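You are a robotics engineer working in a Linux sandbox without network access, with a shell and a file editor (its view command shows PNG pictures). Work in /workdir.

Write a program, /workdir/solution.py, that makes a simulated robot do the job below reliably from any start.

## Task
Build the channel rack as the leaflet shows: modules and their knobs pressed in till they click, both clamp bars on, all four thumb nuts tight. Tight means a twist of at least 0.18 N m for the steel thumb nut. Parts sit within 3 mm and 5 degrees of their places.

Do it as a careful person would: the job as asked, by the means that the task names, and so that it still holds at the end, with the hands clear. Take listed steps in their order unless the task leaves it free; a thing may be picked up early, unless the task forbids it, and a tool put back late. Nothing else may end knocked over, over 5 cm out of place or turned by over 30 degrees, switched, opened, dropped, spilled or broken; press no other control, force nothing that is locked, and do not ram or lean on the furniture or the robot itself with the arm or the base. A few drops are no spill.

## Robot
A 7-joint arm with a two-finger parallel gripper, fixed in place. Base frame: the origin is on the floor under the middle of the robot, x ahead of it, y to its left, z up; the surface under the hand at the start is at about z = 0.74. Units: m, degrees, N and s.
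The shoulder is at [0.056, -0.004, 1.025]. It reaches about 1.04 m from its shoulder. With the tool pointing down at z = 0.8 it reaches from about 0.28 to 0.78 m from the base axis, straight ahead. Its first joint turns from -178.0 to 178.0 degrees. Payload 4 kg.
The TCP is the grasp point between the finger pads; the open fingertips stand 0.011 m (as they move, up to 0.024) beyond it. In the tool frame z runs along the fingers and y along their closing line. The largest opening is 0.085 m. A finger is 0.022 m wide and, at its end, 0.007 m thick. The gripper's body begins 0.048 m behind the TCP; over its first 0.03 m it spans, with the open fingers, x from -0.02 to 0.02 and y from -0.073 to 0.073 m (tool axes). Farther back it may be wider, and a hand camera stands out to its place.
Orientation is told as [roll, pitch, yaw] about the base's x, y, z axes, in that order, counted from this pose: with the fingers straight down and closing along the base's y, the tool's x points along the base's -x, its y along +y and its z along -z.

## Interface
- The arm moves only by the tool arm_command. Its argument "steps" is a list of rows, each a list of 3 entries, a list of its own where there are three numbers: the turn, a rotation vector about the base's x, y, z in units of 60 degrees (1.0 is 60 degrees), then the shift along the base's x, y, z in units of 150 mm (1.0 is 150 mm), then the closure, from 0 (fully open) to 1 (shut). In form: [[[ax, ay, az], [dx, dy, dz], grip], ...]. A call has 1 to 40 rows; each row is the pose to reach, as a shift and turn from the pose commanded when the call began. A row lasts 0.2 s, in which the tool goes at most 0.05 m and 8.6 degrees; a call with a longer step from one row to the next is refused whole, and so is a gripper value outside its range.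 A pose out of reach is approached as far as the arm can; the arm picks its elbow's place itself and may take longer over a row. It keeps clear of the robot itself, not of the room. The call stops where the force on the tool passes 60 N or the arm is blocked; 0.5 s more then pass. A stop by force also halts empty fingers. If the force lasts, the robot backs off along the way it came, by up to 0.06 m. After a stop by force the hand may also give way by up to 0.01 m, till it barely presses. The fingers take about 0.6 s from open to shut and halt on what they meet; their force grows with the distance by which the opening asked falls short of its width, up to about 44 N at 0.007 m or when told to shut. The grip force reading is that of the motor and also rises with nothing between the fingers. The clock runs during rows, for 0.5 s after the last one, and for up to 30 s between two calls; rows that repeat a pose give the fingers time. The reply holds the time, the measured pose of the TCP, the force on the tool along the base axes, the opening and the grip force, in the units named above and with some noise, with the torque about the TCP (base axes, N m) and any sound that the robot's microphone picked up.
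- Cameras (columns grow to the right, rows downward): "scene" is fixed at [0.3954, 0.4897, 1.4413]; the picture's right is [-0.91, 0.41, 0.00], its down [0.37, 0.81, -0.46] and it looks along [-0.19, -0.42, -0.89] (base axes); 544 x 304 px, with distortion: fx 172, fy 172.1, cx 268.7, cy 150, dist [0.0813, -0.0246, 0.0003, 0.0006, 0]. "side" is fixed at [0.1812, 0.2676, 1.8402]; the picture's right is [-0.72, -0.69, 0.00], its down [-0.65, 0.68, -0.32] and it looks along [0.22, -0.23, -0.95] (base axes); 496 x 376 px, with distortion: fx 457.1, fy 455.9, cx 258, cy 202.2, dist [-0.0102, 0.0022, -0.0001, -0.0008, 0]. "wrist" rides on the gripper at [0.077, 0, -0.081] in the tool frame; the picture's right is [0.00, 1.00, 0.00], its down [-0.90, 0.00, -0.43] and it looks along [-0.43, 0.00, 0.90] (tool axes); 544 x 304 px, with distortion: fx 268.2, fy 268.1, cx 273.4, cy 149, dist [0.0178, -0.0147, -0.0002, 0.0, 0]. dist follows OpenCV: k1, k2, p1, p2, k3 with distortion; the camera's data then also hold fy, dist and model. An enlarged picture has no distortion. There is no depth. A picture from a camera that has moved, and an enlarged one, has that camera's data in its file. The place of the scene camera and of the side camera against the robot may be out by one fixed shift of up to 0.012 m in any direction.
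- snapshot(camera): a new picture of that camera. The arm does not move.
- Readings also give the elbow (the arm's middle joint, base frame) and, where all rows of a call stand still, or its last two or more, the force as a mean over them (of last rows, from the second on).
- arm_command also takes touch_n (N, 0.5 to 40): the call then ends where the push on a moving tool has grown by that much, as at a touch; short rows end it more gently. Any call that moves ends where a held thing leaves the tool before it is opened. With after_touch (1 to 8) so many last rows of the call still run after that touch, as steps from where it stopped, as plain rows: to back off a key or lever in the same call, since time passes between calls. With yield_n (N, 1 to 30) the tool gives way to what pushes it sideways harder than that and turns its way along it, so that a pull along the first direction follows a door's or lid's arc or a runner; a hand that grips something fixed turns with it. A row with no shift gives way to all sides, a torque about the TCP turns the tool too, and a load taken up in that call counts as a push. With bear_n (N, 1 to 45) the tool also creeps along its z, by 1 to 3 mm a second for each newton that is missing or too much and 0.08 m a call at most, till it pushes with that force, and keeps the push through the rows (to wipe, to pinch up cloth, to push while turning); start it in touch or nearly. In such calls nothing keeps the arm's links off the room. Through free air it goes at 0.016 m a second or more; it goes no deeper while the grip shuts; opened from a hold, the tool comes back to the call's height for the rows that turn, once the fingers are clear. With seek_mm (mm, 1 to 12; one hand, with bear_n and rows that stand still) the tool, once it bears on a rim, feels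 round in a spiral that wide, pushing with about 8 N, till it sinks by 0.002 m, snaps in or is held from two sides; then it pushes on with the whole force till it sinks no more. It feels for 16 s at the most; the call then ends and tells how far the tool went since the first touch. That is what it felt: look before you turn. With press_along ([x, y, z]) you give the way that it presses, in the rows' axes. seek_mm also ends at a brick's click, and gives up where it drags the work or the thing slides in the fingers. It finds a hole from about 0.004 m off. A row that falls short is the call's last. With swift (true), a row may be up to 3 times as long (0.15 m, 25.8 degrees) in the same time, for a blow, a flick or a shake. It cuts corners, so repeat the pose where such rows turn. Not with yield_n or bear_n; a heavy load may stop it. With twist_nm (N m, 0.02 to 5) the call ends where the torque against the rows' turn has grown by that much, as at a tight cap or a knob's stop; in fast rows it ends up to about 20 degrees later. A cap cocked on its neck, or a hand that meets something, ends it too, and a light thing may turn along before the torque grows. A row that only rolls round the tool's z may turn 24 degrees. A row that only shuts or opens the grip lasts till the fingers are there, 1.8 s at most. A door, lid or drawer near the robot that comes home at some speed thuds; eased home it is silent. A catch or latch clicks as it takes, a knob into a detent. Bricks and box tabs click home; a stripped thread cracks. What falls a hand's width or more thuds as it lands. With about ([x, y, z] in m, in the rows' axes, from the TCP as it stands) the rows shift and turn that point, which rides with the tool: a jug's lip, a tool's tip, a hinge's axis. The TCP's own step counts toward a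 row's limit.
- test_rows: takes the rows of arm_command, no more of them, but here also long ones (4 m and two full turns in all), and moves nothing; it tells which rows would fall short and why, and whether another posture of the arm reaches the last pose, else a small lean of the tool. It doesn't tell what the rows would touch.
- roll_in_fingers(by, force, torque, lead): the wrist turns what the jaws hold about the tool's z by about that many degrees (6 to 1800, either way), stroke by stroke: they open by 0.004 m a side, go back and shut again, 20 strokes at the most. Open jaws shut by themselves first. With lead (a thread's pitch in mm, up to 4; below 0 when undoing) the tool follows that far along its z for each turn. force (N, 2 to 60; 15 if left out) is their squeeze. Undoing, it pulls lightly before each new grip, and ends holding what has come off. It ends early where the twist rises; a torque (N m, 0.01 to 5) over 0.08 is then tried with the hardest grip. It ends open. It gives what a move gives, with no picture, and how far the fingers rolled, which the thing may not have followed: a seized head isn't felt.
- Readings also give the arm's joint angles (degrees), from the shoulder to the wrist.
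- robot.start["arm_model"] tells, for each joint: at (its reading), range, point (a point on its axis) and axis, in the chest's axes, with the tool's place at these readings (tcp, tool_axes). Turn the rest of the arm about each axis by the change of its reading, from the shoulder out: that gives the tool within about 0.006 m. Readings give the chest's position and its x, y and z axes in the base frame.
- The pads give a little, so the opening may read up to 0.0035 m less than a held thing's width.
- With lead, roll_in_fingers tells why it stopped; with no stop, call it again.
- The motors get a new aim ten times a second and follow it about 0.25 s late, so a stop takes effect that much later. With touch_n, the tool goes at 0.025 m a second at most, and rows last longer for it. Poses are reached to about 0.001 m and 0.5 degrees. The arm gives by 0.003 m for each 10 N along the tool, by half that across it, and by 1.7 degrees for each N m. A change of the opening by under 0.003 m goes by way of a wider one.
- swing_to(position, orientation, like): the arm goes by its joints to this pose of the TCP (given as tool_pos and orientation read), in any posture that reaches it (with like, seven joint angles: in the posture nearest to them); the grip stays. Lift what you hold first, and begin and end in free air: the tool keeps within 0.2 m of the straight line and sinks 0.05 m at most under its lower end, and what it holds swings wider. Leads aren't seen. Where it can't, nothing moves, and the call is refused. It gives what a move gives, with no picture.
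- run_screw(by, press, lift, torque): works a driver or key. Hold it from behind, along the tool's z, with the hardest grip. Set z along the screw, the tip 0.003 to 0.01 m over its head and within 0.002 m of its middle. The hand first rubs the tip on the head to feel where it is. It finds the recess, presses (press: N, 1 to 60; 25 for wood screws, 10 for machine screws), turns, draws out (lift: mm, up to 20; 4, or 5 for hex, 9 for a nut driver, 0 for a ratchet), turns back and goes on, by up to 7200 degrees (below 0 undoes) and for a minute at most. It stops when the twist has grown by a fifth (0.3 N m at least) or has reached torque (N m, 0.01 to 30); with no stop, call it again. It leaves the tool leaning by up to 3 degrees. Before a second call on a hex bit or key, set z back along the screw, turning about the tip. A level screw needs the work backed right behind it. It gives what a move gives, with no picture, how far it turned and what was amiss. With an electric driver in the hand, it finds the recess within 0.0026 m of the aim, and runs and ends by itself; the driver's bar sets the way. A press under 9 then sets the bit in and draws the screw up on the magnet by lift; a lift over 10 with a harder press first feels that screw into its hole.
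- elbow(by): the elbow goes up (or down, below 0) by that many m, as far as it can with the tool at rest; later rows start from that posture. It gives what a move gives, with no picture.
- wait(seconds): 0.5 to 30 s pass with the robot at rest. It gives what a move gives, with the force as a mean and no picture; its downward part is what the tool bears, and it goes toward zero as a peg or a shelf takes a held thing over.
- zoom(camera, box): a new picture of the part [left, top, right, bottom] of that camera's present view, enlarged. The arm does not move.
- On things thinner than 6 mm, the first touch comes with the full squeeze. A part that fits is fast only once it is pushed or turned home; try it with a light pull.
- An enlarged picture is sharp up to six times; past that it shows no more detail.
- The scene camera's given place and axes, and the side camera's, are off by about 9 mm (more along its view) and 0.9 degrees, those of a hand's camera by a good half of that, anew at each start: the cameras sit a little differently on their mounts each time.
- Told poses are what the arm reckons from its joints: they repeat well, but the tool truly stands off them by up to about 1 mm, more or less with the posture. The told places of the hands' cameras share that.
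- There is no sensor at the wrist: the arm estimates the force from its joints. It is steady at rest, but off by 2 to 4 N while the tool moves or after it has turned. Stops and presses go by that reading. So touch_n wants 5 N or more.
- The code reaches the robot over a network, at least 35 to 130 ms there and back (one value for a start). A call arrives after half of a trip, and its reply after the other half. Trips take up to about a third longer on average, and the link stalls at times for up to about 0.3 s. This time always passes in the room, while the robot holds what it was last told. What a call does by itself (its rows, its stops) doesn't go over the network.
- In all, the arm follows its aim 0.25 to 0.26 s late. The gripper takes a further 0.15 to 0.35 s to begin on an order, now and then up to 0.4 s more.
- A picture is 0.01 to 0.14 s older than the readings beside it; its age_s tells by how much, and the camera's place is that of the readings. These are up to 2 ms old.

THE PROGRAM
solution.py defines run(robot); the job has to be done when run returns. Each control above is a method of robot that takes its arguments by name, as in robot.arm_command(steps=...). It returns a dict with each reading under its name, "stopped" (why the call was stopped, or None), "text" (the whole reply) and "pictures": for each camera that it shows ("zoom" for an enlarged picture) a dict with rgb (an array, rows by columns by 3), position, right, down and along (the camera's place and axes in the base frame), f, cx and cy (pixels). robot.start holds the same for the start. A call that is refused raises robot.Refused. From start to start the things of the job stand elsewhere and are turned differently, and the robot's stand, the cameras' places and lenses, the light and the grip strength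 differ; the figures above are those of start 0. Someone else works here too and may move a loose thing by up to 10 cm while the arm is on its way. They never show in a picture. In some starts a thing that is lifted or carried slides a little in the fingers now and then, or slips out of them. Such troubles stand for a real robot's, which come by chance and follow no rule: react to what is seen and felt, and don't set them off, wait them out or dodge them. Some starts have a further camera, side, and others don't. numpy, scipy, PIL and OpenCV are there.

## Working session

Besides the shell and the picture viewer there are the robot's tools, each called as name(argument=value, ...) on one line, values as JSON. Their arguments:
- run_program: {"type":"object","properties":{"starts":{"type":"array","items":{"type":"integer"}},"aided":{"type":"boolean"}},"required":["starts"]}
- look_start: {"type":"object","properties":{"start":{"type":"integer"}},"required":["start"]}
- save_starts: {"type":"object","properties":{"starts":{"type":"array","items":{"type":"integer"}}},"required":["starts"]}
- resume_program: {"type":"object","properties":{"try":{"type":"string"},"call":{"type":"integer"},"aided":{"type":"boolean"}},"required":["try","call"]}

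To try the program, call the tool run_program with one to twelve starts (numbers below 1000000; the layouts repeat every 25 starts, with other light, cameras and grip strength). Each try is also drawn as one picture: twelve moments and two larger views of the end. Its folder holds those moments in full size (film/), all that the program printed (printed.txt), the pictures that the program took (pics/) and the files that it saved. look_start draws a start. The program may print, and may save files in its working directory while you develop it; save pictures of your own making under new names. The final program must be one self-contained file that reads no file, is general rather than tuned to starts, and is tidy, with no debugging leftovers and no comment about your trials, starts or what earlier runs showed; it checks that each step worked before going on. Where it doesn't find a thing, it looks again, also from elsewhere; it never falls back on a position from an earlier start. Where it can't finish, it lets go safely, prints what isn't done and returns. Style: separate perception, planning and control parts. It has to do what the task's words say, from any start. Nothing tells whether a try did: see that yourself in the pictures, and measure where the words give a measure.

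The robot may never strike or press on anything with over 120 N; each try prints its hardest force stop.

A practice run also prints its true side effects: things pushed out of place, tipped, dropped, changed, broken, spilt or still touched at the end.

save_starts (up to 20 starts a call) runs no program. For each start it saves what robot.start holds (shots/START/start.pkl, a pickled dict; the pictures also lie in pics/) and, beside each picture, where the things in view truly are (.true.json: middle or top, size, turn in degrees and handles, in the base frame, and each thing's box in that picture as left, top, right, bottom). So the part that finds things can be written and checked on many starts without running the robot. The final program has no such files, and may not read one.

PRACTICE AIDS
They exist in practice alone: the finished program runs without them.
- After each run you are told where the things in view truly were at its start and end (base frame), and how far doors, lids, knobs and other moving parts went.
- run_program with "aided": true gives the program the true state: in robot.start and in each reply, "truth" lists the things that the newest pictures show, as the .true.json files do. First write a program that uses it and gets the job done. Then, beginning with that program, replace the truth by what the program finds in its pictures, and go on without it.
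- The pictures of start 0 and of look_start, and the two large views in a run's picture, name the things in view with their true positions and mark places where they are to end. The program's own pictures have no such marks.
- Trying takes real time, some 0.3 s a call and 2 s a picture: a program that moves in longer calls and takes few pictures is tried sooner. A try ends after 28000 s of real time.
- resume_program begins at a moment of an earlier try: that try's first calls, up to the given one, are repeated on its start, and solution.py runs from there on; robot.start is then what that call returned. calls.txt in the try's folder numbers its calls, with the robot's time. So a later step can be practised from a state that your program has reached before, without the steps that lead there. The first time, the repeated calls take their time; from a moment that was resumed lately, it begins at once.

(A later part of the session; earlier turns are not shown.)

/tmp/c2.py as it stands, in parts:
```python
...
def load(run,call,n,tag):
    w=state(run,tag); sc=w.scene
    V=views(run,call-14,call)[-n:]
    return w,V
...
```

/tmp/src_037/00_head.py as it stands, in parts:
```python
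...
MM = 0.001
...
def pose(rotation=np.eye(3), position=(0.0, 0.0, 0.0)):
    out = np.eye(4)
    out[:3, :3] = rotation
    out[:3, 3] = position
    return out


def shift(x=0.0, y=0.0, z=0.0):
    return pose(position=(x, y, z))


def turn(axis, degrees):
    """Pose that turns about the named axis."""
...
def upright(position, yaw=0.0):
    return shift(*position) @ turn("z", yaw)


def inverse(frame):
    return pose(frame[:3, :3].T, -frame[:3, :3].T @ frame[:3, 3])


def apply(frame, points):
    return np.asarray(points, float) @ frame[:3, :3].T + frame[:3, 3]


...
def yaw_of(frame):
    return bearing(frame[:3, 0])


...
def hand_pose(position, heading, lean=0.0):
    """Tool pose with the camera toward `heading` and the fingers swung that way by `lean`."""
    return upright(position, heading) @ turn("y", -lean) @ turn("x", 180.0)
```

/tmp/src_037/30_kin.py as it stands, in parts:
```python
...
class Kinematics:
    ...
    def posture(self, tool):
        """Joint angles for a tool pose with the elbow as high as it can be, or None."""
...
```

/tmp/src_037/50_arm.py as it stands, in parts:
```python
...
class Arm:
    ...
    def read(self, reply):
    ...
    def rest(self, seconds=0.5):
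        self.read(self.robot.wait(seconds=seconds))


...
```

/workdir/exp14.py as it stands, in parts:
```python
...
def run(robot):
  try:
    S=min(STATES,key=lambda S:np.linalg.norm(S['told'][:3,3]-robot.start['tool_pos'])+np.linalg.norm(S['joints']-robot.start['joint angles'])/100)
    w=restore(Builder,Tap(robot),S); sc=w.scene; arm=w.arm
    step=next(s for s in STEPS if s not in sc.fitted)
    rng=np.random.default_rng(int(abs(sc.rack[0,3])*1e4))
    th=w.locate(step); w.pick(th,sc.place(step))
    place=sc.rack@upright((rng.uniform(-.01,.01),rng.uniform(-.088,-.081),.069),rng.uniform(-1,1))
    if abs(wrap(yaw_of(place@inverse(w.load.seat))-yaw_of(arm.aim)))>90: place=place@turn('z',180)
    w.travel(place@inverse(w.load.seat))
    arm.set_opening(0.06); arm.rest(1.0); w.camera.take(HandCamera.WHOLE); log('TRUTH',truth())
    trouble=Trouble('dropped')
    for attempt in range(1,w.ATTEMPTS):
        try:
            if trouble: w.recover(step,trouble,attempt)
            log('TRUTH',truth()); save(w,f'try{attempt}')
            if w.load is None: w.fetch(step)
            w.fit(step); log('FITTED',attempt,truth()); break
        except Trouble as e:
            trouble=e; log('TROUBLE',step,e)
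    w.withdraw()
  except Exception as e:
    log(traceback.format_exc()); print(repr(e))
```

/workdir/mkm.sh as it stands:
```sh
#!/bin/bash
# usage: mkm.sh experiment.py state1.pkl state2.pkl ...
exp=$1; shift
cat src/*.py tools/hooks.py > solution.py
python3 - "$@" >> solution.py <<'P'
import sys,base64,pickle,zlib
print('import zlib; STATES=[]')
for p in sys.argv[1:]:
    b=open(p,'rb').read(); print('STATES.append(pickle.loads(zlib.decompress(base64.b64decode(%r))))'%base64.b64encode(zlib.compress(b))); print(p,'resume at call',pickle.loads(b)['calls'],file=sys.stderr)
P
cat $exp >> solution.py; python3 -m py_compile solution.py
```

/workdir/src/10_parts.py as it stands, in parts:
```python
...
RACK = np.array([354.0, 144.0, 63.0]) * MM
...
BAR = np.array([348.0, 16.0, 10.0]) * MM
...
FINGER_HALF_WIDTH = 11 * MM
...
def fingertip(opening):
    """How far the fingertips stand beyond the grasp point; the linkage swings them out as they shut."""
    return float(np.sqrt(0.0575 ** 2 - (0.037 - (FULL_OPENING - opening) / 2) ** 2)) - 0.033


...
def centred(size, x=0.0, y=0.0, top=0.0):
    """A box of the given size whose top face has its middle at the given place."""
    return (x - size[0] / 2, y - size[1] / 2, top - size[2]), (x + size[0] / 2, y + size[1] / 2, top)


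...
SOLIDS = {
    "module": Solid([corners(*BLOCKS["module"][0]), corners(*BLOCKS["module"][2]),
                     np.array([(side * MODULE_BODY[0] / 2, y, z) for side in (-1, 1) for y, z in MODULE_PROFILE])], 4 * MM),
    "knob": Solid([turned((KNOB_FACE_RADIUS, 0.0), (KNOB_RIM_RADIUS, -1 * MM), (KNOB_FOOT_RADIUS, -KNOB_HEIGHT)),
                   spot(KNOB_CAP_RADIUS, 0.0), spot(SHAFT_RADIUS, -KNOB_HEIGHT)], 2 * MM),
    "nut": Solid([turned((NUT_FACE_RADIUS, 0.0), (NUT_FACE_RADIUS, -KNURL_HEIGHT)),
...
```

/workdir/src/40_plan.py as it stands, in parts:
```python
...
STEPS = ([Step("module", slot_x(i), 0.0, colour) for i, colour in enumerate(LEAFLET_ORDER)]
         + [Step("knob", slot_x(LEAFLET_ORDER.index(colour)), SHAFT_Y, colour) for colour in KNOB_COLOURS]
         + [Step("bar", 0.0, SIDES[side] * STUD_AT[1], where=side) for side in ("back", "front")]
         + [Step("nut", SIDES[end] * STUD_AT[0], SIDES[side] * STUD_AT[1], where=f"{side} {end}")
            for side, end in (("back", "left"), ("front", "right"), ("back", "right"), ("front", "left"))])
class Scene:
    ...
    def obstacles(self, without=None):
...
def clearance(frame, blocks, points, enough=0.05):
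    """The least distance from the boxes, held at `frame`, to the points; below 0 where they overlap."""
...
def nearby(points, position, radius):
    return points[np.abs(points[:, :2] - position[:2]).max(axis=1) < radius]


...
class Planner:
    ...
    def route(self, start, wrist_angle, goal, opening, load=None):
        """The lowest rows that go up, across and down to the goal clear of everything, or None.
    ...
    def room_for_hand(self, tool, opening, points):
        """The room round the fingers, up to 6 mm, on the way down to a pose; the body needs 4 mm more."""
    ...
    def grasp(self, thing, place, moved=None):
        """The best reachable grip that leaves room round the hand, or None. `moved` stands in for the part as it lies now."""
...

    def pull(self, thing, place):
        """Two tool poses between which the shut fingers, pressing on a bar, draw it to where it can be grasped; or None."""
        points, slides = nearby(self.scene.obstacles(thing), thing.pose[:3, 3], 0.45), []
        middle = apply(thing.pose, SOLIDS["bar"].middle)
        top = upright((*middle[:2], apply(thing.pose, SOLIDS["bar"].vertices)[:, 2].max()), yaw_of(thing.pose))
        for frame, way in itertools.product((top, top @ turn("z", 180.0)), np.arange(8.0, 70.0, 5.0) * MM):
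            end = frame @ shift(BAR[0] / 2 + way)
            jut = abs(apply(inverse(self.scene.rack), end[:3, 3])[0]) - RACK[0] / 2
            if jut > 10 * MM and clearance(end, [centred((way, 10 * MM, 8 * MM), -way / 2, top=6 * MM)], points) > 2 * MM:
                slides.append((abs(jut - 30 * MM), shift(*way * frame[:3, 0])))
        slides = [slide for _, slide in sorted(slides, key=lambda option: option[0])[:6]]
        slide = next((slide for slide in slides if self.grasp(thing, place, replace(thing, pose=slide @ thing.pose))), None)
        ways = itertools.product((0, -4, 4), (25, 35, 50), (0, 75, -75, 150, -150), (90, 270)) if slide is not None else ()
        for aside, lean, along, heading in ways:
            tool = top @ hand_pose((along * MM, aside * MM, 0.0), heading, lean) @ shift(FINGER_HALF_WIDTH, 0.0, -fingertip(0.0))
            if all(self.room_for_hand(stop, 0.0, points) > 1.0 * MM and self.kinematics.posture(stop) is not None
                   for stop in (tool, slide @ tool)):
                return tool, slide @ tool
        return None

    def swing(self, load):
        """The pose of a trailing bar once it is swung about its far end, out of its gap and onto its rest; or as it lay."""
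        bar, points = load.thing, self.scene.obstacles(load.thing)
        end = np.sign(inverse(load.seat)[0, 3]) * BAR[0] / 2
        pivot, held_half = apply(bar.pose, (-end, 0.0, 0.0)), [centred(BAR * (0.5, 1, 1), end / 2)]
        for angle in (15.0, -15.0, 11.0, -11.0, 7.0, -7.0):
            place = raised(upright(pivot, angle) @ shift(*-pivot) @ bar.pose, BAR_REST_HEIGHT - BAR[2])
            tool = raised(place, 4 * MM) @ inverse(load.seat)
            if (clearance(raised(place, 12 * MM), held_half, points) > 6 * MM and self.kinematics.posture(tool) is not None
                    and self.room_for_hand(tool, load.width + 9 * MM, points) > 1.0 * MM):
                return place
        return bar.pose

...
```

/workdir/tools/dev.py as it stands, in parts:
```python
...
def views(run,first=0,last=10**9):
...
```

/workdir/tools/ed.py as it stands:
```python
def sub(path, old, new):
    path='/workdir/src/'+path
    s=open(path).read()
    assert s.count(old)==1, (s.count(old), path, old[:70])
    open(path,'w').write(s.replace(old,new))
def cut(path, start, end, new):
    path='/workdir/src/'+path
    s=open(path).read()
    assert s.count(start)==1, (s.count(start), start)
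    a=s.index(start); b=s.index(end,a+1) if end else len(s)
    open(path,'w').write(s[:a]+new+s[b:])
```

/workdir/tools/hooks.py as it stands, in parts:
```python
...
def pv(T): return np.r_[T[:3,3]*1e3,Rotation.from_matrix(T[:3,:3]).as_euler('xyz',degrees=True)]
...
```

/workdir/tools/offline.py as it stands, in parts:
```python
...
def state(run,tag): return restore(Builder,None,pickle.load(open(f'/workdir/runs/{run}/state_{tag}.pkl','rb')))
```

```bash
cd /workdir; cat tools/bench.py; cat > /tmp/p1.py <<'E'
exec(open('/workdir/tools/bench.py').read())
w=state('039_start133','try1'); sc=w.scene; P=w.planner
th=[t for t in sc.loose if t.fallen][0]; R=inverse(sc.rack)
print('bar',pv(R@th.pose)); print('rest',pv(R@sc.rest)); print('trays',[pv(R@t) for t in sc.trays]); print([(t.kind,pv(R@t.pose)[:3]) for t in sc.loose]); print('base',apply(R,[0.056,0,0.8]))
place=sc.place(STEPS[14])
points=nearby(sc.obstacles(th),th.pose[:3,3],.45)
middle=apply(th.pose,SOLIDS['bar'].middle)
top=upright((*middle[:2],apply(th.pose,SOLIDS['bar'].vertices)[:,2].max()),yaw_of(th.pose))
for frame,way in itertools.product((top,top@turn('z',180.)),np.arange(8.,70.,5.)*MM):
    end=frame@shift(BAR[0]/2+way); jut=abs(apply(R,end[:3,3])[0])-RACK[0]/2
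    c=clearance(end,[centred((way,10*MM,8*MM),-way/2,top=6*MM)],points)
    s=shift(*way*frame[:3,0])
    g=P.grasp(th,place,replace(th,pose=s@th.pose)) if c>0 and jut>.01 else None
    print(round(way*1e3),round(jut*1e3),round(c*1e3,1),g and (pv(R@g.tool),g.width))
for aside,lean,along,heading in itertools.product((0,),(15,25,35,50),(0,75,-75,150,-150),(90,270)):
    tool=top@hand_pose((along*MM,aside*MM,0.),heading,lean)@shift(FINGER_HALF_WIDTH,0.,-fingertip(0.))
    print(lean,along,heading,round(P.room_for_hand(tool,0.,points)*1e3,1),w.kinematics.posture(tool) is not None,end=' | ')
E
time python3 /tmp/p1.py
```

```text
exec(open('/workdir/tools/drops.py').read())
def note(*a): pass
def cases():
    out=[]
    for run in sorted(os.path.basename(d) for d in glob.glob('/workdir/runs/03[34]_start*')):
        L=open(f'/workdir/runs/{run}/log.txt').read().split('\n'); tag=None; spot=None
        for i,l in enumerate(L):
            m=re.match(r'\[(\d+) \d+s\] (DROP|set down) (.*?) \[(.*?)\]',l)
            if m: first=int(m[1]); spot=np.array(m[4].split()[:3],float)/1e3; kind=m[3].split()[-1]; colour=m[3].split()[0]
            if ' saved ' in l: tag=l.split()[-1]
            if 'guesses' in l and spot is not None:
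                last=int(l[1:].split()[0]); t=None
                for l2 in L[i+1:]:
                    m=re.match(r'\[(\d+) \d+s\] examined (\w+) (\d) (.*?)\[(.*?)\]',l2)
                    if not m: 
                        if 'TRUTH' in l2 or 'guesses' in l2: break
                        continue
                    p=np.array(m[5].split(),float); T=pose(Rotation.from_euler('xyz',p[3:],degrees=True).as_matrix(),p[:3]/1e3)
                    f=m[4].split()
                    ok=(float(f[2])>.55 and float(f[2])*float(f[4])>1.5) if len(f)>1 else float(f[0])>.5 and float(f[0])<2
                    if ok and np.linalg.norm(T[:2,3]-spot[:2])<.15: t=apply(T,SOLIDS[kind].middle); break
                out.append(dict(run=run,tag=tag,first=first,last=last,spot=spot,kind=kind,colour=colour,truth=t)); spot=None
    return out
def scene_of(c):
    w=state(c['run'],c['tag']); sc=w.scene
    C=[t for t in sc.loose if t.kind==c['kind'] and (t.colour==c['colour'] or not t.colour)]
    th=min(C,key=lambda t:np.linalg.norm(t.pose[:2,3]-c['spot'][:2])-t.fallen) if C else Thing(c['kind'],np.eye(4),np.zeros(3),0); C and sc.loose.remove(th)
    V=views(c['run'],c['first']+1,c['last'])
    V=V[:6]
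    return w,th,V
def all_cases():
    C=pickle.load(open('/tmp/cases.pkl','rb'))
    C[11]['truth']=np.array([.350,-.404,.757]); C[23]['truth']=np.array([.212,-.520,.757])
    for d in drops()+real_drops():
        t=d['truth']; C.append(dict(run=d['run'],tag=d['tag'],first=d['first'],last=d['last'],spot=d['spot'],kind=d['step'].kind,colour=d['step'].colour,truth=None if not t else np.array(t['centre']),step=d['step']))
    return C
_so=scene_of
def scene_of(c):
    if c['tag']!='survey': return _so(c)
    w=state(c['run'],c['tag']); sc=w.scene; done=STEPS[:STEPS.index(c['step'])]
    for st in done:
        th=min((t for t in sc.loose if (t.kind,t.colour)==(st.kind,st.colour)),key=lambda t:apart(t.pose,sc.place(st))); sc.loose.remove(th); th.pose=sc.place(st); sc.fitted[st]=th
    th=min((t for t in sc.loose if (t.kind,t.colour)==(c['kind'],c['colour'])),key=lambda t:np.linalg.norm(t.pose[:3,3]-c['spot'])); sc.loose.remove(th)
    V=views(c['run'],c['first']+1,c['last'])[:6]
    return w,th,V
def ranked(c,search_fn):
    w,th,V=scene_of(c); S=SOLIDS[c['kind']]; t0=time.time()
    G=search_fn(w,th,V,np.r_[c['spot'][:2],w.scene.table+HEIGHT[c['kind']]])
    G=distinct([(s,T@shift(*S.middle)) for s,T in G],35*MM)[:6]
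    e=[np.linalg.norm(T[:2,3]-c['truth'][:2]) if c['truth'] is not None else 9 for s,T in G]
    return ' '.join(f'{"*" if x<(.03 if c["kind"] in("module","bar") else .012) else ""}{s:.2f}' for (s,T),x in zip(G,e))+f' ({time.time()-t0:.0f}s)',G,w,V
bar [  2.16 -84.08 -53.     0.     0.     0.66]
rest [ -24.46 -165.86  -63.      0.      0.     -4.42]
trays [array([-332.33,  -22.44,  -52.37,   -0.  ,   -0.  ,   -2.82]), array([313.29, -77.57, -52.08,   0.  ,   0.  ,  -4.61])]
[('nut', array([494.28,  39.66, -48.  ])), ('nut', array([478.82, -68.94, -48.  ])), ('nut', array([ 292.08, -181.74,  -44.  ])), ('nut', array([304.54,  36.55, -44.  ])), ('bar', array([  2.16, -84.08, -53.  ]))]
base [ 0.   -0.46 -0.  ]
8 7 5.1 None
13 12 5.1 None
18 17 0.5 None
23 22 -2.7 None
28 27 -2.7 None
33 32 -2.7 None
38 37 -2.7 None
43 42 -2.7 None
48 47 -2.7 None
53 52 -2.7 None
58 57 -2.7 None
63 62 -2.7 None
68 67 -2.7 None
8 3 9.1 None
13 8 9.1 None
18 13 9.1 None
23 18 9.1 None
28 23 9.1 (array([-199.4 ,  -81.18,  -33.37, -167.82,    9.78, -177.24]), np.float64(0.016))
33 28 9.1 (array([-199.48,  -81.  ,  -32.52, -167.82,    9.78, -177.24]), np.float64(0.016))
38 33 7.8 (array([-204.48,  -81.06,  -32.52, -167.82,    9.78, -177.24]), np.float64(0.016))
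43 38 2.8 (array([-199.48,  -81.  ,  -32.52, -167.82,    9.78, -177.24]), np.float64(0.016))
48 43 -2.0 None
53 48 -2.4 None
58 53 -2.4 None
63 58 -2.4 None
68 63 -2.4 None
15 0 90 -3.0 False | 15 0 270 -9.2 True | 15 75 90 -3.5 False | 15 75 270 -9.0 True | 15 -75 90 -3.2 False | 15 -75 270 -9.4 True | 15 150 90 -4.4 False | 15 150 270 -15.1 True | 15 -150 90 -2.5 False | 15 -150 270 -11.5 True | 25 0 90 -1000.0 False | 25 0 270 -13.4 True | 25 75 90 -3.2 True | 25 75 270 -13.0 True | 25 -75 90 -3.2 True | 25 -75 270 -13.3 True | 25 150 90 -3.1 True | 25 150 270 -17.1 True | 25 -150 90 -2.2 True | 25 -150 270 -20.9 True | 35 0 90 -1000.0 False | 35 0 270 -15.7 True | 35 75 90 -1000.0 False | 35 75 270 -21.3 True | 35 -75 90 -1000.0 False | 35 -75 270 -22.0 True | 35 150 90 -1000.0 False | 35 150 270 -23.7 True | 35 -150 90 -1000.0 False | 35 -150 270 -22.8 True | 50 0 90 -1000.0 False | 50 0 270 -27.9 True | 50 75 90 -1000.0 False | 50 75 270 -27.6 True | 50 -75 90 -1000.0 False | 50 -75 270 -27.6 True | 50 150 90 -1000.0 False | 50 150 270 -27.9 True | 50 -150 90 -1000.0 False | 50 -150 270 -22.6 True | 
real	3m31.980s
user	3m20.643s
sys	0m0.336s
```

View /workdir/runs/039_start133/film.png

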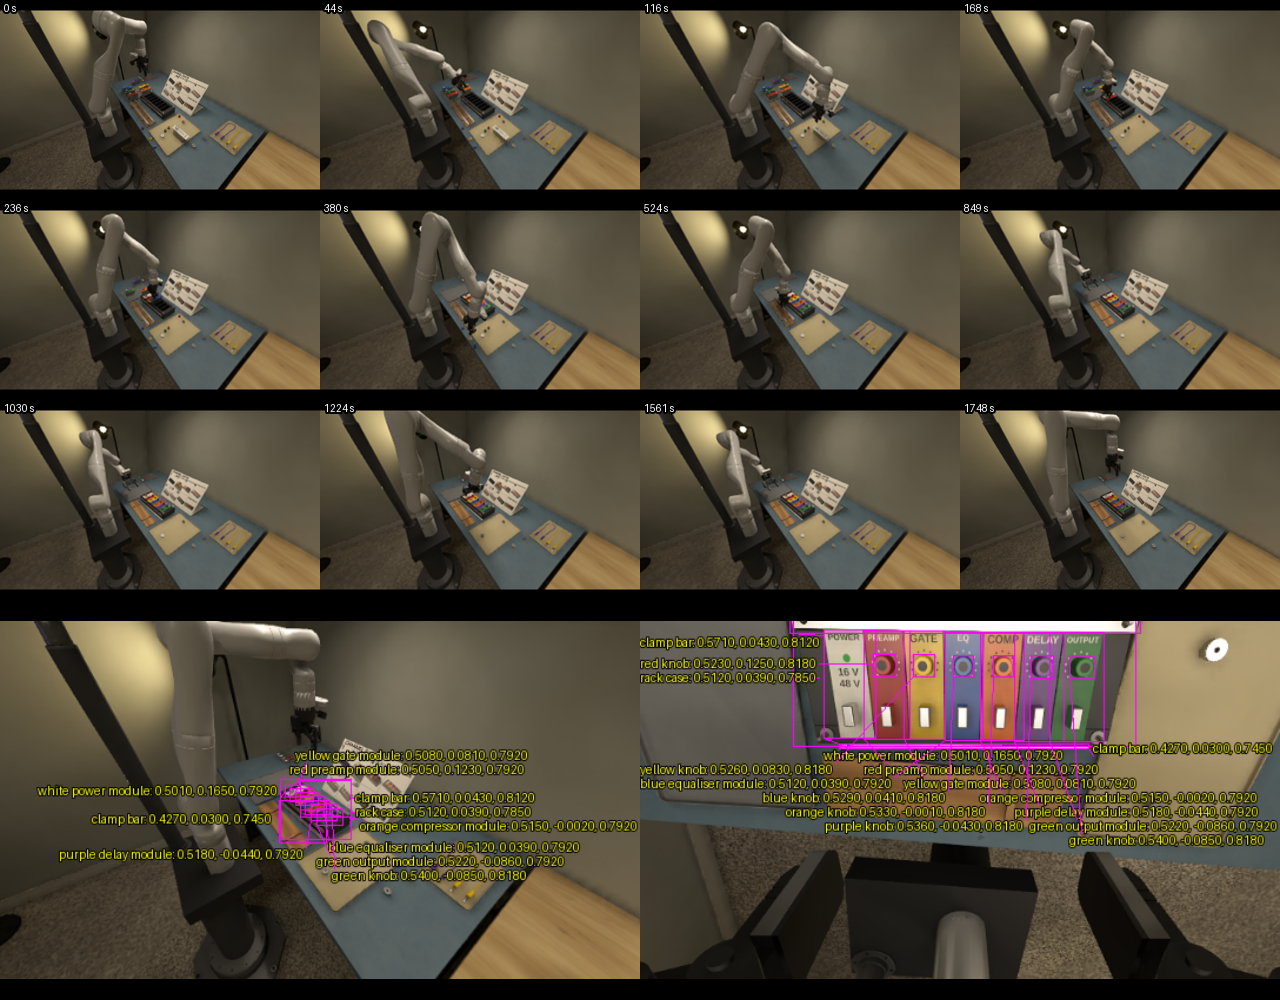

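```bash
cd /workdir; cat > /tmp/e1.py <<'E'
exec(open('/workdir/tools/ed.py').read())
cut('40_plan.py','    def pull(self, thing, place):','    def swing(self, load):','''    def presses(self, bar):
        """Tool poses in which the ends of the shut fingers rest on a lying bar, those that cover most of it first."""
        vertices, middle = apply(bar, SOLIDS["bar"].vertices), apply(bar, SOLIDS["bar"].middle)
        top = upright((*middle[:2], vertices[:, 2].max()), yaw_of(bar))
        edge = apply(inverse(top), vertices)[:, 1].max()
        touches = ((0.0, -FINGER_HALF_WIDTH), (edge, 0.0), (edge, 3 * MM), (edge, 6 * MM))
        for (aside, x), lean, along, heading, flip in itertools.product(touches, (0, 6, 12, 25, 35, 50), (0, 50, -50, 130, -130),
                                                                        (90, 270), (0, 180)):
            yield (top @ upright((along * MM, 0.0, 0.0), heading) @ hand_pose((-aside, 0.0, 0.0), 0.0, lean)
                   @ shift(-x, 0.0, -fingertip(0.0)) @ turn("z", flip))

    def pull(self, thing, place):
        """Two tool poses between which the shut fingers, pressing on a bar, draw it to where it can be grasped; or None."""
        points, slides = nearby(self.scene.obstacles(thing), thing.pose[:3, 3], 0.45), []
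        middle = upright(apply(thing.pose, SOLIDS["bar"].middle), yaw_of(thing.pose))
        for frame, way in itertools.product((middle, middle @ turn("z", 180.0)), np.arange(8.0, 70.0, 5.0) * MM):
            end = frame @ shift(BAR[0] / 2 + way)
            jut = abs(apply(inverse(self.scene.rack), end[:3, 3])[0]) - RACK[0] / 2
            if jut > 10 * MM and clearance(end, [centred((way, 10 * MM, 12 * MM), -way / 2, top=12 * MM)], points) > 2 * MM:
                slides.append((abs(jut - 30 * MM), shift(*way * frame[:3, 0])))
        slides = [slide for _, slide in sorted(slides, key=lambda option: option[0])[:6]]
        slide = next((slide for slide in slides if self.grasp(thing, place, replace(thing, pose=slide @ thing.pose))), None)
        for tool in self.presses(thing.pose) if slide is not None else ():
            if all(self.room_for_hand(stop, 0.0, points) > 1.5 * MM and self.kinematics.posture(stop) is not None
                   for stop in (tool, slide @ tool)):
                return tool, slide @ tool
        return None

''')
E
python3 /tmp/e1.py; cat > /tmp/p2.py <<'E'
exec(open('/workdir/tools/bench.py').read())
for run,tag in (('039_start133','try1'),('038_start134','try1')):
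    w=state(run,tag); sc=w.scene; P=w.planner
    th=[t for t in sc.loose if t.fallen][0]; R=inverse(sc.rack)
    place=sc.place(STEPS[14]); points=nearby(sc.obstacles(th),th.pose[:3,3],.45)
    print(run,pv(R@th.pose),'rest',pv(R@sc.rest))
    for name,T in (('as is',th.pose),('wall',sc.rack@upright((0,-.0805,-.053))),('edge wall',sc.rack@upright((0,-.0775,-.055))@turn('x',90)@shift(z=.005)),('edge',sc.rack@upright((0,-.085,-.055))@turn('x',90)@shift(z=.005)),('out',sc.rack@upright((0,-.1,-.053)))):
        t0=time.time(); ok=None
        for i,tool in enumerate(P.presses(T)):
            if P.room_for_hand(tool,0.,points)>1.5*MM and w.kinematics.posture(tool) is not None: ok=(i,pv(R@tool),round(P.room_for_hand(tool,0.,points)*1e3,1),w.kinematics.posture(tool)); break
        print(name,ok,round(time.time()-t0))
    t0=time.time(); s=P.pull(th,place); print('pull',s and [pv(R@x) for x in s],time.time()-t0)
E
time python3 /tmp/p2.py
```

```text
039_start133 [  2.16 -84.08 -53.     0.     0.     0.66] rest [ -24.46 -165.86  -63.      0.      0.     -4.42]
as is (2, array([  2.29, -95.08, -28.58, 180.  ,   0.  , -89.34]), 2.7, array([  19.18,   34.85,   20.  ,  123.61,  -26.84,   25.65, -152.71])) 0
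wall (140, array([ -0.  , -91.03, -28.71, 180.  ,  -6.  ,  90.  ]), 1.7, array([  4.94,  32.58,   0.  , 128.27,   0.13,  13.16,  -0.42])) 5
edge wall (312, array([130.  , -95.66, -26.32, 180.  , -25.  ,  90.  ]), 3.5, array([  -9.88,   35.51,   20.  ,  142.22, -127.6 ,   29.79,  155.58])) 11
edge (2, array([  0.  , -96.  , -22.78, 180.  ,   0.  , -90.  ]), 4.0, array([  19.58,   33.9 ,   20.  ,  123.59,  -25.42,   26.4 , -155.07])) 0
out (2, array([  -0.  , -111.  ,  -28.58,  180.  ,    0.  ,  -90.  ]), 2.2, array([  19.7 ,   33.85,   20.  ,  126.54,  -28.16,   23.8 , -152.15])) 0
pull [array([  2.29, -95.08, -28.58, 180.  ,   0.  , -89.34]), array([-30.71, -95.46, -28.58, 180.  ,   0.  , -89.34])] 22.61829376220703
038_start134 [  1.32 -85.84 -53.     0.     0.   179.93] rest [   6.38 -152.22  -63.      0.      0.      1.22]
as is (0, array([   1.31,  -96.84,  -28.58, -180.  ,    0.  ,  -90.07]), 2.2, array([ -44.74,   39.26,   20.  ,  111.56,  -23.34,   33.11, -146.01])) 0
wall (140, array([ -0.  , -91.03, -28.71, 180.  ,  -6.  ,  90.  ]), 1.7, array([-59.21,  36.69,   0.  , 116.09,  -3.66,  21.41,  16.26])) 6
edge wall (200, array([ -0.  , -96.59, -27.16, 180.  , -35.  ,  90.  ]), 1.7, array([ -95.34,   49.69,  -40.  ,  142.63,  159.42,   40.03, -130.88])) 8
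edge (2, array([  -0.  ,  -96.  ,  -22.78, -180.  ,    0.  ,  -90.  ]), 4.0, array([ -44.54,   38.56,   20.  ,  111.28,  -22.44,   33.94, -146.96])) 0
out (2, array([  -0.  , -111.  ,  -28.58, -180.  ,    0.  ,  -90.  ]), 2.2, array([ -44.79,   38.22,   20.  ,  114.3 ,  -23.92,   31.44, -144.82])) 0
pull [array([   1.31,  -96.84,  -28.58, -180.  ,    0.  ,  -90.07]), array([ -31.69,  -96.8 ,  -28.58, -180.  ,    0.  ,  -90.07])] 7.88581109046936
real	1m1.579s
user	1m1.262s
sys	0m0.125s
```

```bash
cd /workdir; sed -i 's/range(1,w.ATTEMPTS)/range(1,5)/' exp14.py; ./mkm.sh exp14.py runs/037_start133/state_backbar.pkl runs/037_start134/state_greenknob.pkl
```

```text
runs/037_start133/state_backbar.pkl resume at call 291
runs/037_start134/state_greenknob.pkl resume at call 263
```

resume_program(try="037_start133", call=291, aided=true)

```text
start 133: the program ran to its end; ended at 2730 s after 603 calls; force stops 0; side effects: none; picture: runs/040_start133/film.png
truly, at the start (base frame, m): rack case middle [0.512, 0.039, 0.785], turned -85.0 degrees; clamp bar middle [0.319, 0.05, 0.761], turned -90.0 degrees; clamp bar middle [0.369, 0.05, 0.761], turned -90.0 degrees; white power module middle [0.457, -0.337, 0.781], turned -175.0 degrees; red preamp module middle [0.384, 0.294, 0.781], turned -88.0 degrees; yellow gate module middle [0.562, 0.379, 0.781], turned 97.0 degrees; blue equaliser module middle [0.379, 0.44, 0.781], turned -88.0 degrees; orange compressor module middle [0.545, 0.299, 0.781], turned -88.0 degrees; purple delay module middle [0.552, 0.561, 0.777], turned 99.0 degrees; green output module middle [0.381, 0.367, 0.781], turned -88.0 degrees; red knob middle [0.592, -0.198, 0.753], turned 172.0 degrees; yellow knob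 middle [0.268, -0.236, 0.749], turned 9.0 degrees; blue knob middle [0.263, -0.3, 0.749], turned 147.0 degrees; orange knob middle [0.436, -0.238, 0.753], turned -112.0 degrees; purple knob middle [0.267, -0.121, 0.749], turned -4.0 degrees; green knob middle [0.396, -0.245, 0.753], turned -2.0 degrees
truly, at the end (base frame, m): rack case middle [0.512, 0.039, 0.785], turned -85.0 degrees; clamp bar middle [0.383, 0.031, 0.757], turned -99.0 degrees; clamp bar middle [0.571, 0.043, 0.812], turned -85.0 degrees; white power module middle [0.501, 0.165, 0.792], turned -85.0 degrees; red preamp module middle [0.505, 0.123, 0.792], turned -85.0 degrees; yellow gate module middle [0.508, 0.081, 0.792], turned -85.0 degrees; blue equaliser module middle [0.512, 0.039, 0.792], turned -85.0 degrees; orange compressor module middle [0.515, -0.002, 0.792], turned -85.0 degrees; purple delay module middle [0.518, -0.044, 0.792], turned -85.0 degrees; green output module middle [0.522, -0.086, 0.792], turned -85.0 degrees; red knob middle [0.523, 0.125, 0.818], turned -162.0 degrees; yellow knob middle [0.526, 0.083, 0.818], turned 32.0 degrees; blue knob middle [0.529, 0.041, 0.818], turned 176.0 degrees; orange knob middle [0.533, -0.001, 0.818], turned -67.0 degrees; purple knob middle [0.536, -0.043, 0.818], turned 30.0 degrees; green knob middle [0.54, -0.085, 0.818], turned 37.0 degrees
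```

```bash
cd /workdir; for d in $(ls -d runs/040*); do echo == $d; sed -e 's/  */ /g' $d/log.txt | grep -v "guesses\|found bar" | cut -c1-260; done
```

```text
== runs/040_start133
[293 550s] bar look bar d [-0.33 0.18 -0.11 -0. 0. -0.16] sup 0.96 seen 0.94
[293 550s] bar rack None d [-0.21 0.19 0.55 -0.09 0.09 0.04] sup 0.91 seen 0.47
[295 564s] close look bar d [ 0. -0.09 -0.18 0. -0. -0.03] sup 0.91 seen 0.57
[298 568s] gripped bar [ 21.23 0. 17.47 -180. 0. 0. ] 16.7 11.999999999999988
[301 575s] arm_command 2 {} pos [424.3 50.8 889.8] F [-1.02, -0.6, -2.42] M [0.1, -0.4, -0.18] w 0.0596 | None | heard: thud
[303 576s] TRUTH [([414.0, 28.0, 748.0], -85.0, 90), ([571.0, 43.0, 812.0], -85.0, 0)]
[303 576s] LOST bar [426.49 29.43 872.38 -0.2 -0.1 -85.2 ] [ 3.63 -85.73 69.19 -0.2 -0.1 0.13] thud
[325 635s] examined bar 3 - sup 0.97 seen 2.0 [419. 29. 748. 90. 0. 95.] 90
[325 635s] TRUTH [([414.0, 28.0, 748.0], -85.0, 90), ([571.0, 43.0, 812.0], -85.0, 0)]
[325 635s] saved try1
[327 676s] UNWIND [-84.8 75. -79.7 97.1 33.5 68.9 102.2]
[333 698s] gripped bar [120.72 5. 132.41 -90. -40. 0. ] 9.9 41.46982964766562
[336 705s] resting place False [ -2.14 -138.01 -39. 90. 0. 165. ]
[341 715s] set down bar [374.66 30.18 760.42 90. 0. 79.7 ]
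[346 727s] UNWIND [115.6 38.5 85.9 114.3 -4. 65.5 -92.7]
[360 771s] examined bar 3 - sup 0.95 seen 2.7 [363. 33. 763. -90. -0. 80.] 90
[364 809s] gripped bar [ -0.58 5. 20.47 90. 20.08 -180. ] 9.9 20.000000000000252
[366 813s] resting place True [ -4.83 -148.94 -39.7 -90. -0.08 164.88]
[371 821s] set down bar [362.78 32.55 763.39 -90. -0.08 79.3 ]
[378 843s] UNWIND [119. 39.7 88.2 115.2 -5.1 66.2 -91.8]
[392 888s] examined bar 3 - sup 0.95 seen 2.7 [362. 32. 763. -90. -0. 79.] 90
[397 935s] gripped bar [ 0.22 -5. 20.75 90. -29.9 -0. ] 9.9 29.99999999999993
[399 940s] resting place True [ -4.55 -149.31 -39.96 -90. -0.1 164.68]
[404 947s] set down bar [362.23 32.38 763.26 -89.91 -0.2 79.45]
[409 959s] UNWIND [118.8 38.4 87. 115.3 -4. 66.1 -93.5]
[423 1005s] examined bar 3 - sup 0.94 seen 2.7 [ 361. 33. 763. 90. 0. -101.] 90
[428 1045s] gripped bar [-15.58 5. 16.66 -90. -20.05 0. ] 9.9 19.999999999999954
[431 1050s] resting place True [ -5.07 -150.31 -40.05 90. 0.05 -15.18]
[436 1058s] set down bar [ 361.93 32.75 763.34 90.09 0.05 -100.67]
[443 1079s] UNWIND [119.1 39.1 88. 115.3 -4.8 66.3 -92. ]
[457 1124s] examined bar 3 - sup 0.93 seen 2.7 [ 361. 33. 763. 90. 0. -101.] 90
[462 1163s] gripped bar [ 15.29 5. 24.51 -90. -20.06 -0. ] 9.9 20.000000000000252
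[464 1167s] resting place True [ -5.09 -150.35 -39.83 90. 0.06 -15.4 ]
[469 1175s] set down bar [ 361.64 32.89 763.22 89.81 -0.04 -100.57]
[476 1196s] UNWIND [119.1 38.6 87.2 115.3 -4.1 66.2 -93.5]
[491 1242s] examined bar 3 - sup 0.94 seen 2.7 [361. 32. 763. -90. -0. 79.] 90
[491 1242s] TROUBLE front bar no grip on it suits its place
[492 1250s] TRUTH [([367.0, 31.0, 764.0], -101.0, 90), ([571.0, 43.0, 812.0], -85.0, 0)]
[492 1250s] saved try2
[497 1291s] gripped bar [ -0.1 5. 20.55 90. -9.91 -180. ] 9.9 15.573393654772376
[499 1295s] resting place True [ -4.54 -150.29 -39.71 -90. -0.09 164.72]
[504 1303s] set down bar [362.13 33.05 763.06 -89.9 -0.49 79.72]
[521 1355s] examined bar 3 - sup 0.94 seen 2.7 [ 361. 33. 763. 90. 0. -101.] 90
[526 1403s] gripped bar [ -14.19 -5. 15.12 -90. 29.96 -180. ] 9.9 29.999999999999954
[528 1406s] resting place True [ -5.63 -150.2 -39.95 90. 0.04 -15.26]
[533 1414s] set down bar [ 362.02 34.01 763.11 90.26 0.25 -100.75]
[538 1426s] UNWIND [119.3 39.5 88.3 115.4 -5.2 66.2 -91.9]
[552 1470s] examined bar 3 - sup 0.93 seen 2.7 [ 361. 34. 763. 90. 0. -101.] 90
[557 1518s] gripped bar [ 17.99 -5. 31.42 -90. 29.91 180. ] 9.9 29.999999999999904
[559 1522s] resting place True [ -5.85 -150.36 -39.84 90. 0.09 -15.32]
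[564 1530s] set down bar [ 361.41 33.91 763.24 90.09 0.09 -100.75]
[569 1542s] UNWIND [119.4 38.9 87.5 115.3 -4.3 66.2 -93.1]
[584 1588s] examined bar 3 - sup 0.96 seen 2.6 [ 361. 34. 763. 90. 0. -101.] 90
[589 1634s] gripped bar [ 0.07 -5. 20.34 -90. -10.06 -180. ] 9.9 9.999999999999792
[591 1638s] resting place True [ -6.63 -150.79 -39.87 90. 0.06 -15.35]
[596 1646s] set down bar [ 361.05 34.57 763.33 89.9 0.16 -100.82]
[602 1660s] UNWIND [119.3 38.6 87.2 115.3 -4.1 66.3 -93.2]
[617 1706s] examined bar 3 - sup 0.94 seen 2.7 [361. 34. 763. -90. -0. 79.] 90
[621 1745s] gripped bar [ 10.32 5. 19.11 90. -9.93 180. ] 9.9 15.573393654772067
[623 1750s] resting place True [ -6.44 -150.92 -39.79 -90. -0.07 164.49]
[628 1758s] set down bar [361.36 34.69 762.83 -89.9 -0.47 79.32]
[635 1778s] UNWIND [119.5 38.7 87.3 115.3 -4.2 66.2 -93.2]
[650 1824s] examined bar 3 - sup 0.92 seen 2.6 [ 360. 34. 763. 90. 0. -101.] 90
[650 1824s] TROUBLE front bar no grip on it suits its place
[651 1833s] TRUTH [([365.0, 33.0, 764.0], -101.0, 90), ([571.0, 43.0, 812.0], -85.0, 0)]
[651 1833s] saved try3
[656 1873s] gripped bar [-29.32 5. 10. -90. -20.08 0. ] 9.9 20.00000000000016
[659 1878s] resting place True [ -6.62 -151.78 -40.07 90. 0.08 -15.43]
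[664 1886s] set down bar [ 359.82 33.41 763.17 90.09 -0.02 -100.77]
[667 1899s] UNWIND [-102.8 51.2 -92.1 112.6 17.4 68.1 80.6]
[675 1921s] UNWIND [119.8 39.9 88.9 115.6 -5.5 66.3 -91.8]
[689 1966s] examined bar 3 - sup 0.92 seen 2.6 [360. 34. 764. -90. -0. 79.] 90
[693 2005s] gripped bar [ 29.11 5. 31.14 90. 20.11 180. ] 9.9 19.99999999999992
[695 2009s] resting place True [ -6.28 -151.8 -39.59 -90. -0.11 164.53]
[700 2017s] set down bar [359.72 33.75 763.6 -89.72 -0.01 79.2 ]
[707 2039s] UNWIND [119.6 38.5 87.1 115.5 -3.9 66.1 -93.6]
[722 2086s] examined bar 3 - sup 0.94 seen 2.7 [ 360. 34. 763. 90. 0. -101.] 90
[727 2133s] gripped bar [ -27.62 -5. 4.71 -90. 29.88 -180. ] 9.9 29.999999999999993
[730 2138s] resting place True [ -6.73 -152.09 -39.92 90. 0.12 -15.46]
[735 2146s] set down bar [ 360.2 34.36 762.99 89.83 0.12 -100.8 ]
[740 2158s] UNWIND [119.8 40.2 89.4 115.4 -5.9 66.5 -90.9]
[754 2204s] examined bar 3 - sup 0.94 seen 2.7 [ 359. 35. 763. 90. 0. -101.] 90
[759 2246s] gripped bar [ -9.5 5. 25.83 -90. 29.9 0. ] 9.9 29.999999999999954
[761 2249s] resting place True [ -7.5 -152.52 -39.92 90. 0.1 -15.34]
[766 2257s] set down bar [ 359.11 34.98 763.48 90. 0.1 -100.8 ]
[772 2276s] arm_command 31 {} pos [296.3 160.4 977.5] F [0.4, -2.7, -2.3] M [0.11, -0.37, -0.08] w 0.0191 | None | the upper arm leant on something, up to 26 N
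[773 2278s] UNWIND [119.9 40.1 89. 115.4 -5.8 66.5 -91. ]
[788 2323s] examined bar 3 - sup 0.94 seen 2.6 [359. 35. 763. -90. -0. 79.] 90
[793 2368s] gripped bar [15.11 -5. 18.85 90. 10.07 0. ] 9.9 10.000000000000158
[796 2374s] resting place True [ -7.71 -152.94 -39.99 -90. -0.07 164.55]
[801 2382s] set down bar [358.14 35.31 763.05 -89.9 -0.27 79.08]
[807 2396s] UNWIND [120.4 39.4 88.3 115.6 -4.9 66.4 -92.5]
[822 2443s] examined bar 3 - sup 0.94 seen 2.6 [358. 35. 763. -90. -0. 79.] 90
[822 2443s] TROUBLE front bar no grip on it suits its place
[823 2453s] TRUTH [([363.0, 34.0, 764.0], -101.0, 90), ([571.0, 43.0, 812.0], -85.0, 0)]
[823 2453s] saved try4
[828 2500s] gripped bar [ 36.49 -5. 41.32 90. -29.93 0. ] 9.9 30.000000000000018
[830 2505s] resting place True [ -7.8 -153.59 -40. -90. -0.07 164.37]
[835 2513s] set down bar [358.1 35.35 763.29 -90. -0.17 78.9 ]
[840 2525s] UNWIND [120.3 38.2 87.4 115.7 -3.9 66.3 -93.7]
[855 2571s] examined bar 3 - sup 0.94 seen 2.6 [ 358. 36. 763. 90. 0. -101.] 90
[860 2610s] gripped bar [ 39.54 5. 35.49 -90. -20.11 -0. ] 9.9 19.999999999999993
[862 2614s] resting place True [ -8.1 -153.94 -39.9 90. 0.11 -15.83]
[867 2622s] set down bar [ 357.53 35.14 763.09 90. 0.11 -101.2 ]
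[885 2678s] examined bar 3 - sup 0.89 seen 2.6 [357. 35. 763. -90. -0. 79.] 90
[889 2716s] gripped bar [ -0.26 5. 23.17 90. 30.09 180. ] 9.9 32.10229117081964
[891 2720s] arm_command 7 {} pos [359.5 47. 808.1] F [0.6, 0.4, -0.8] M [0.06, 0.1, -0.42] w 0.0 | stopped in row 1: the held thing left the tool; the commanded pose is now t | 
[891 2720s] TROUBLE front bar the arm stopped on its way
```

```bash
cd /workdir; cat > /tmp/p3.py <<'E'
exec(open('/workdir/tools/bench.py').read())
w=state('040_start133','try2'); sc=w.scene; P=w.planner; K=w.kinematics
th=[t for t in sc.loose if t.fallen][0]; R=inverse(sc.rack); points=sc.obstacles(th)
print(K.column,K.upper,K.fore,K.hand,K.range)
for roll in (36,40,45):
  for sign in (1,-1):
    for lean in (-20,0,20,35):
      res=[]
      for y,way,yaw in itertools.product((-35,-25,0,25,35),(0,180),(0,)):
        tool=sc.rest@upright((0,y*MM,.016+.0095),yaw)@turn('x',sign*roll)@hand_pose((0,0,0),way,lean)@shift(0,0,.004-fingertip(.01))
        r=P.room_for_hand(tool,.019,points); p=K.posture(tool)
        res.append('x' if r<-.5 else (f'{r*1e3:.0f}'+('' if p is not None else '!')))
      print(roll,sign,lean,' '.join(res))
E
time python3 /tmp/p3.py; for d in runs/03[27]_start*; do python3 - $d <<'E'
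import pickle,sys,numpy as np
S=pickle.load(open(sys.argv[1]+'/state_survey.pkl','rb')); c=S['kin']['column']; r=S['rack']; print(sys.argv[1][-3:],round(np.linalg.norm(r[:2,3]-c),3),round(np.linalg.norm(S['rest'][:2,3]-c),3),end=' | ')
E
done; grep -h "leant\|rammed" runs/0[23]*/log.txt | cut -c1-250 | head; grep -c "leant" runs/0[23]*/log.txt | grep -v ":0"
```

```text
[0.06 0.  ] 0.4207849977475376 0.31436206140849504 0.3095008400636148 [[-175.  175.]
 [-126.  126.]
 [-175.  175.]
 [   2.  145.]
 [-175.  175.]
 [-117.  117.]
 [-175.  175.]]
36 1 -20 x x x x x x x x x x
36 1 0 x x x x x x x x x x
36 1 20 x x x x x x x x x x
36 1 35 x x x x x x 2 x 2 x
36 -1 -20 2 2 2 -4 -14 -23 -29 -33 -32 -38
36 -1 0 5 5 4 -1 -14 -14 -25 -29 -29 -29
36 -1 20 2 2 2 2 -17 -14 -21 -21 -22 -23
36 -1 35 2 2 1 2 -18 -12 -24 -23 -24 -23
40 1 -20 x x x x x x x x x x
40 1 0 x x x x x x x x x x
40 1 20 x x x x x x x x x x
40 1 35 x x x x x x 2 x 2 x
40 -1 -20 -0 -3 -1 -10 -19 -28 -34 -35 -36 -39
40 -1 0 4 -1 -3 -8 -17 -22 -32 -33 -32 -34
40 -1 20 2 2 -5 -4 -21 -19 -26 -26 -26 -26
40 -1 35 -3 2 -5 -2 -20 -17 -24 -25 -31 -25
45 1 -20 x x x x x x x x x x
45 1 0 x x x x x x x x x x
45 1 20 x x x x x x x x x x
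45 1 35 x x x x x x x x x x
45 -1 -20 x x x x x x x x x x
45 -1 0 -3 -10 -10 -17 -25 -32 -32 -40 -32 -40
45 -1 20 -4 -8 -11 -13 -27 -30 -31 -32 -29 -30
45 -1 35 -11 -5 -12 -12 -26 -28 -33 -32 -36 -32
113 0.461 0.311 | 114 0.577 0.401 | 115 0.511 0.362 | 116 0.487 0.319 | 117 0.568 0.41 | 118 0.529 0.388 | 119 0.436 0.308 | 120 0.599 0.398 | 121 0.445 0.309 | 122 0.518 0.355 | 123 0.588 0.446 | 124 0.535 0.351 | 125 0.426 0.289 | 126 0.562 0.404 | 127 0.529 0.373 | 128 0.545 0.412 | 129 0.54 0.403 | 130 0.455 0.309 | 131 0.398 0.254 | 132 0.561 0.402 | 133 0.453 0.289 | 134 0.516 0.369 | 135 0.491 0.349 | 136 0.467 0.318 | 
real	0m11.588s
user	0m10.598s
sys	0m0.255s
```

```bash
cd /workdir; sed -n '765,775p' runs/040_start133/calls.txt | cut -c1-250; ls runs/040_start133 | head -30; grep -h UNWIND runs/03[27]*/log.txt | cut -c1-120
```

```text
765 2254.8 s arm_command
766 2256.6 s arm_command
767 2264.4 s arm_command
768 2266.1 s arm_command
769 2268.6 s elbow
770 2268.6 s zoom
771 2268.7 s zoom
772 2276.4 s arm_command
773 2277.6 s elbow
774 2278.4 s arm_command
775 2283.8 s swing_to
calls.txt
film
film.png
fits.pkl
log.txt
pics
printed.txt
solution.py
state_try1.pkl
state_try2.pkl
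state_try3.pkl
state_try4.pkl
views.pkl
[7 17s] UNWIND [108.5 -18.  142.8  76.1  14.1  74.8 -13.1]
[229 466s] UNWIND [-17.7  32.8  16.4 121.6 -17.2 -16.8  -1.1]
[236 482s] UNWIND [-26.5  30.9   5.6 118.7 -41.  -13.1  26.2]
[411 862s] UNWIND [-57.9  33.   31.3 142.3  52.5 -55.6 -22.4]
[468 1069s] UNWIND [-60.   33.4  28.9 143.   50.9 -56.  -20. ]
[676 1808s] UNWIND [-82.5  46.4 -15.5  88.1   3.   51.4 114.6]
[217 395s] UNWIND [-108.4   31.7  -34.6  136.9   46.   -10.8    1.9]
```

```bash
cd /workdir; cat > /tmp/p4.py <<'E'
exec(open('/workdir/tools/bench.py').read())
w=state('040_start133','try3'); sc=w.scene; P=w.planner; K=w.kinematics
V=views('040_start133',766,790)
for v in V: print(getattr(v,'call',None),pv(v.tool).round(),K.posture(v.tool))
a,b=V[0].tool,V[2].tool
rows=P.route(a,K.posture(a)[6],b,.019)
for r in rows[::3]: 
    wr=r[:3,3]-K.hand*r[:3,2]-K.shoulder
    print(pv(r).round(),K.posture(r),(wr*1e3).round())
E
python3 /tmp/p4.py
```

```text
770 [ 327. -101.  978. -180.  -35.   76.] [-50.78  15.54   0.   113.87 -28.07  75.66 140.52]
771 [ 327. -101.  978. -180.  -35.   76.] [-50.77  15.54   0.   113.87 -28.07  75.66 140.52]
778 [ 297.  160.  978. -180.  -35.  -63.] [  63.47   15.17    0.    113.95   28.23   75.26 -140.15]
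779 [ 297.  160.  978. -180.  -35.  -63.] [  63.47   15.17    0.    113.95   28.23   75.26 -140.15]
782 [ 353. -162.  932.  180.  -53.   87.] [-55.96  40.69   0.    95.11 -29.08  90.56 154.91]
785 [ 443.   44. 1012. -180.   15.    7.] [ 6.16 23.37  0.   85.24 -0.19 86.25  0.35]
788 [309. 224. 932. 180. -53. -73.] [  68.67   40.58    0.     95.06   29.3    90.47 -154.48]
[ 327. -101.  978. -180.  -35.   76.] [-50.78  15.54   0.   113.87 -28.07  75.66 140.52] [ 226. -275.  206.]
[ 333.  -99.  978. -180.  -34.   73.] [-50.09  13.99   0.   115.21 -29.14  73.3  137.13] [ 223. -264.  210.]
[ 376. -117.  978. -180.  -30.   62.] [-46.7   13.99   0.   112.87 -31.15  67.43 124.82] [ 243. -256.  220.]
[ 444. -119.  978. -180.  -26.   46.] [-36.63  14.     0.   110.11 -30.84  56.57  99.88] [ 292. -215.  232.]
[ 516.  -52.  978. -180.  -21.   25.] [-16.09  14.     0.   108.12 -20.59  43.49  54.58] [ 354. -101.  241.]
[ 529.   77.  978. -180.  -20.    3.] [ 10.86  13.99   0.   107.54   4.28  38.68 -10.98] [363.  71. 244.]
[ 466.  181.  978. -180.  -22.  -19.] [ 36.53  13.99   0.   108.48  25.3   47.33 -71.53] [294. 220. 239.]
[ 383.  203.  978. -180.  -27.  -39.] [  53.58   13.99    0.    110.72   31.41   60.39 -109.35] [213. 291. 229.]
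[ 327.  179.  978. -180.  -31.  -53.] [  60.93   13.99    0.    113.38   30.55   69.6  -129.51] [169. 308. 217.]
[ 298.  157.  978. -180.  -34.  -62.] [  63.17   14.19    0.    114.97   28.73   74.1  -138.71] [155. 310. 209.]
[ 297.  160.  978. -180.  -35.  -63.] [  63.47   15.17    0.    113.95   28.23   75.26 -140.15] [157. 317. 208.]
```

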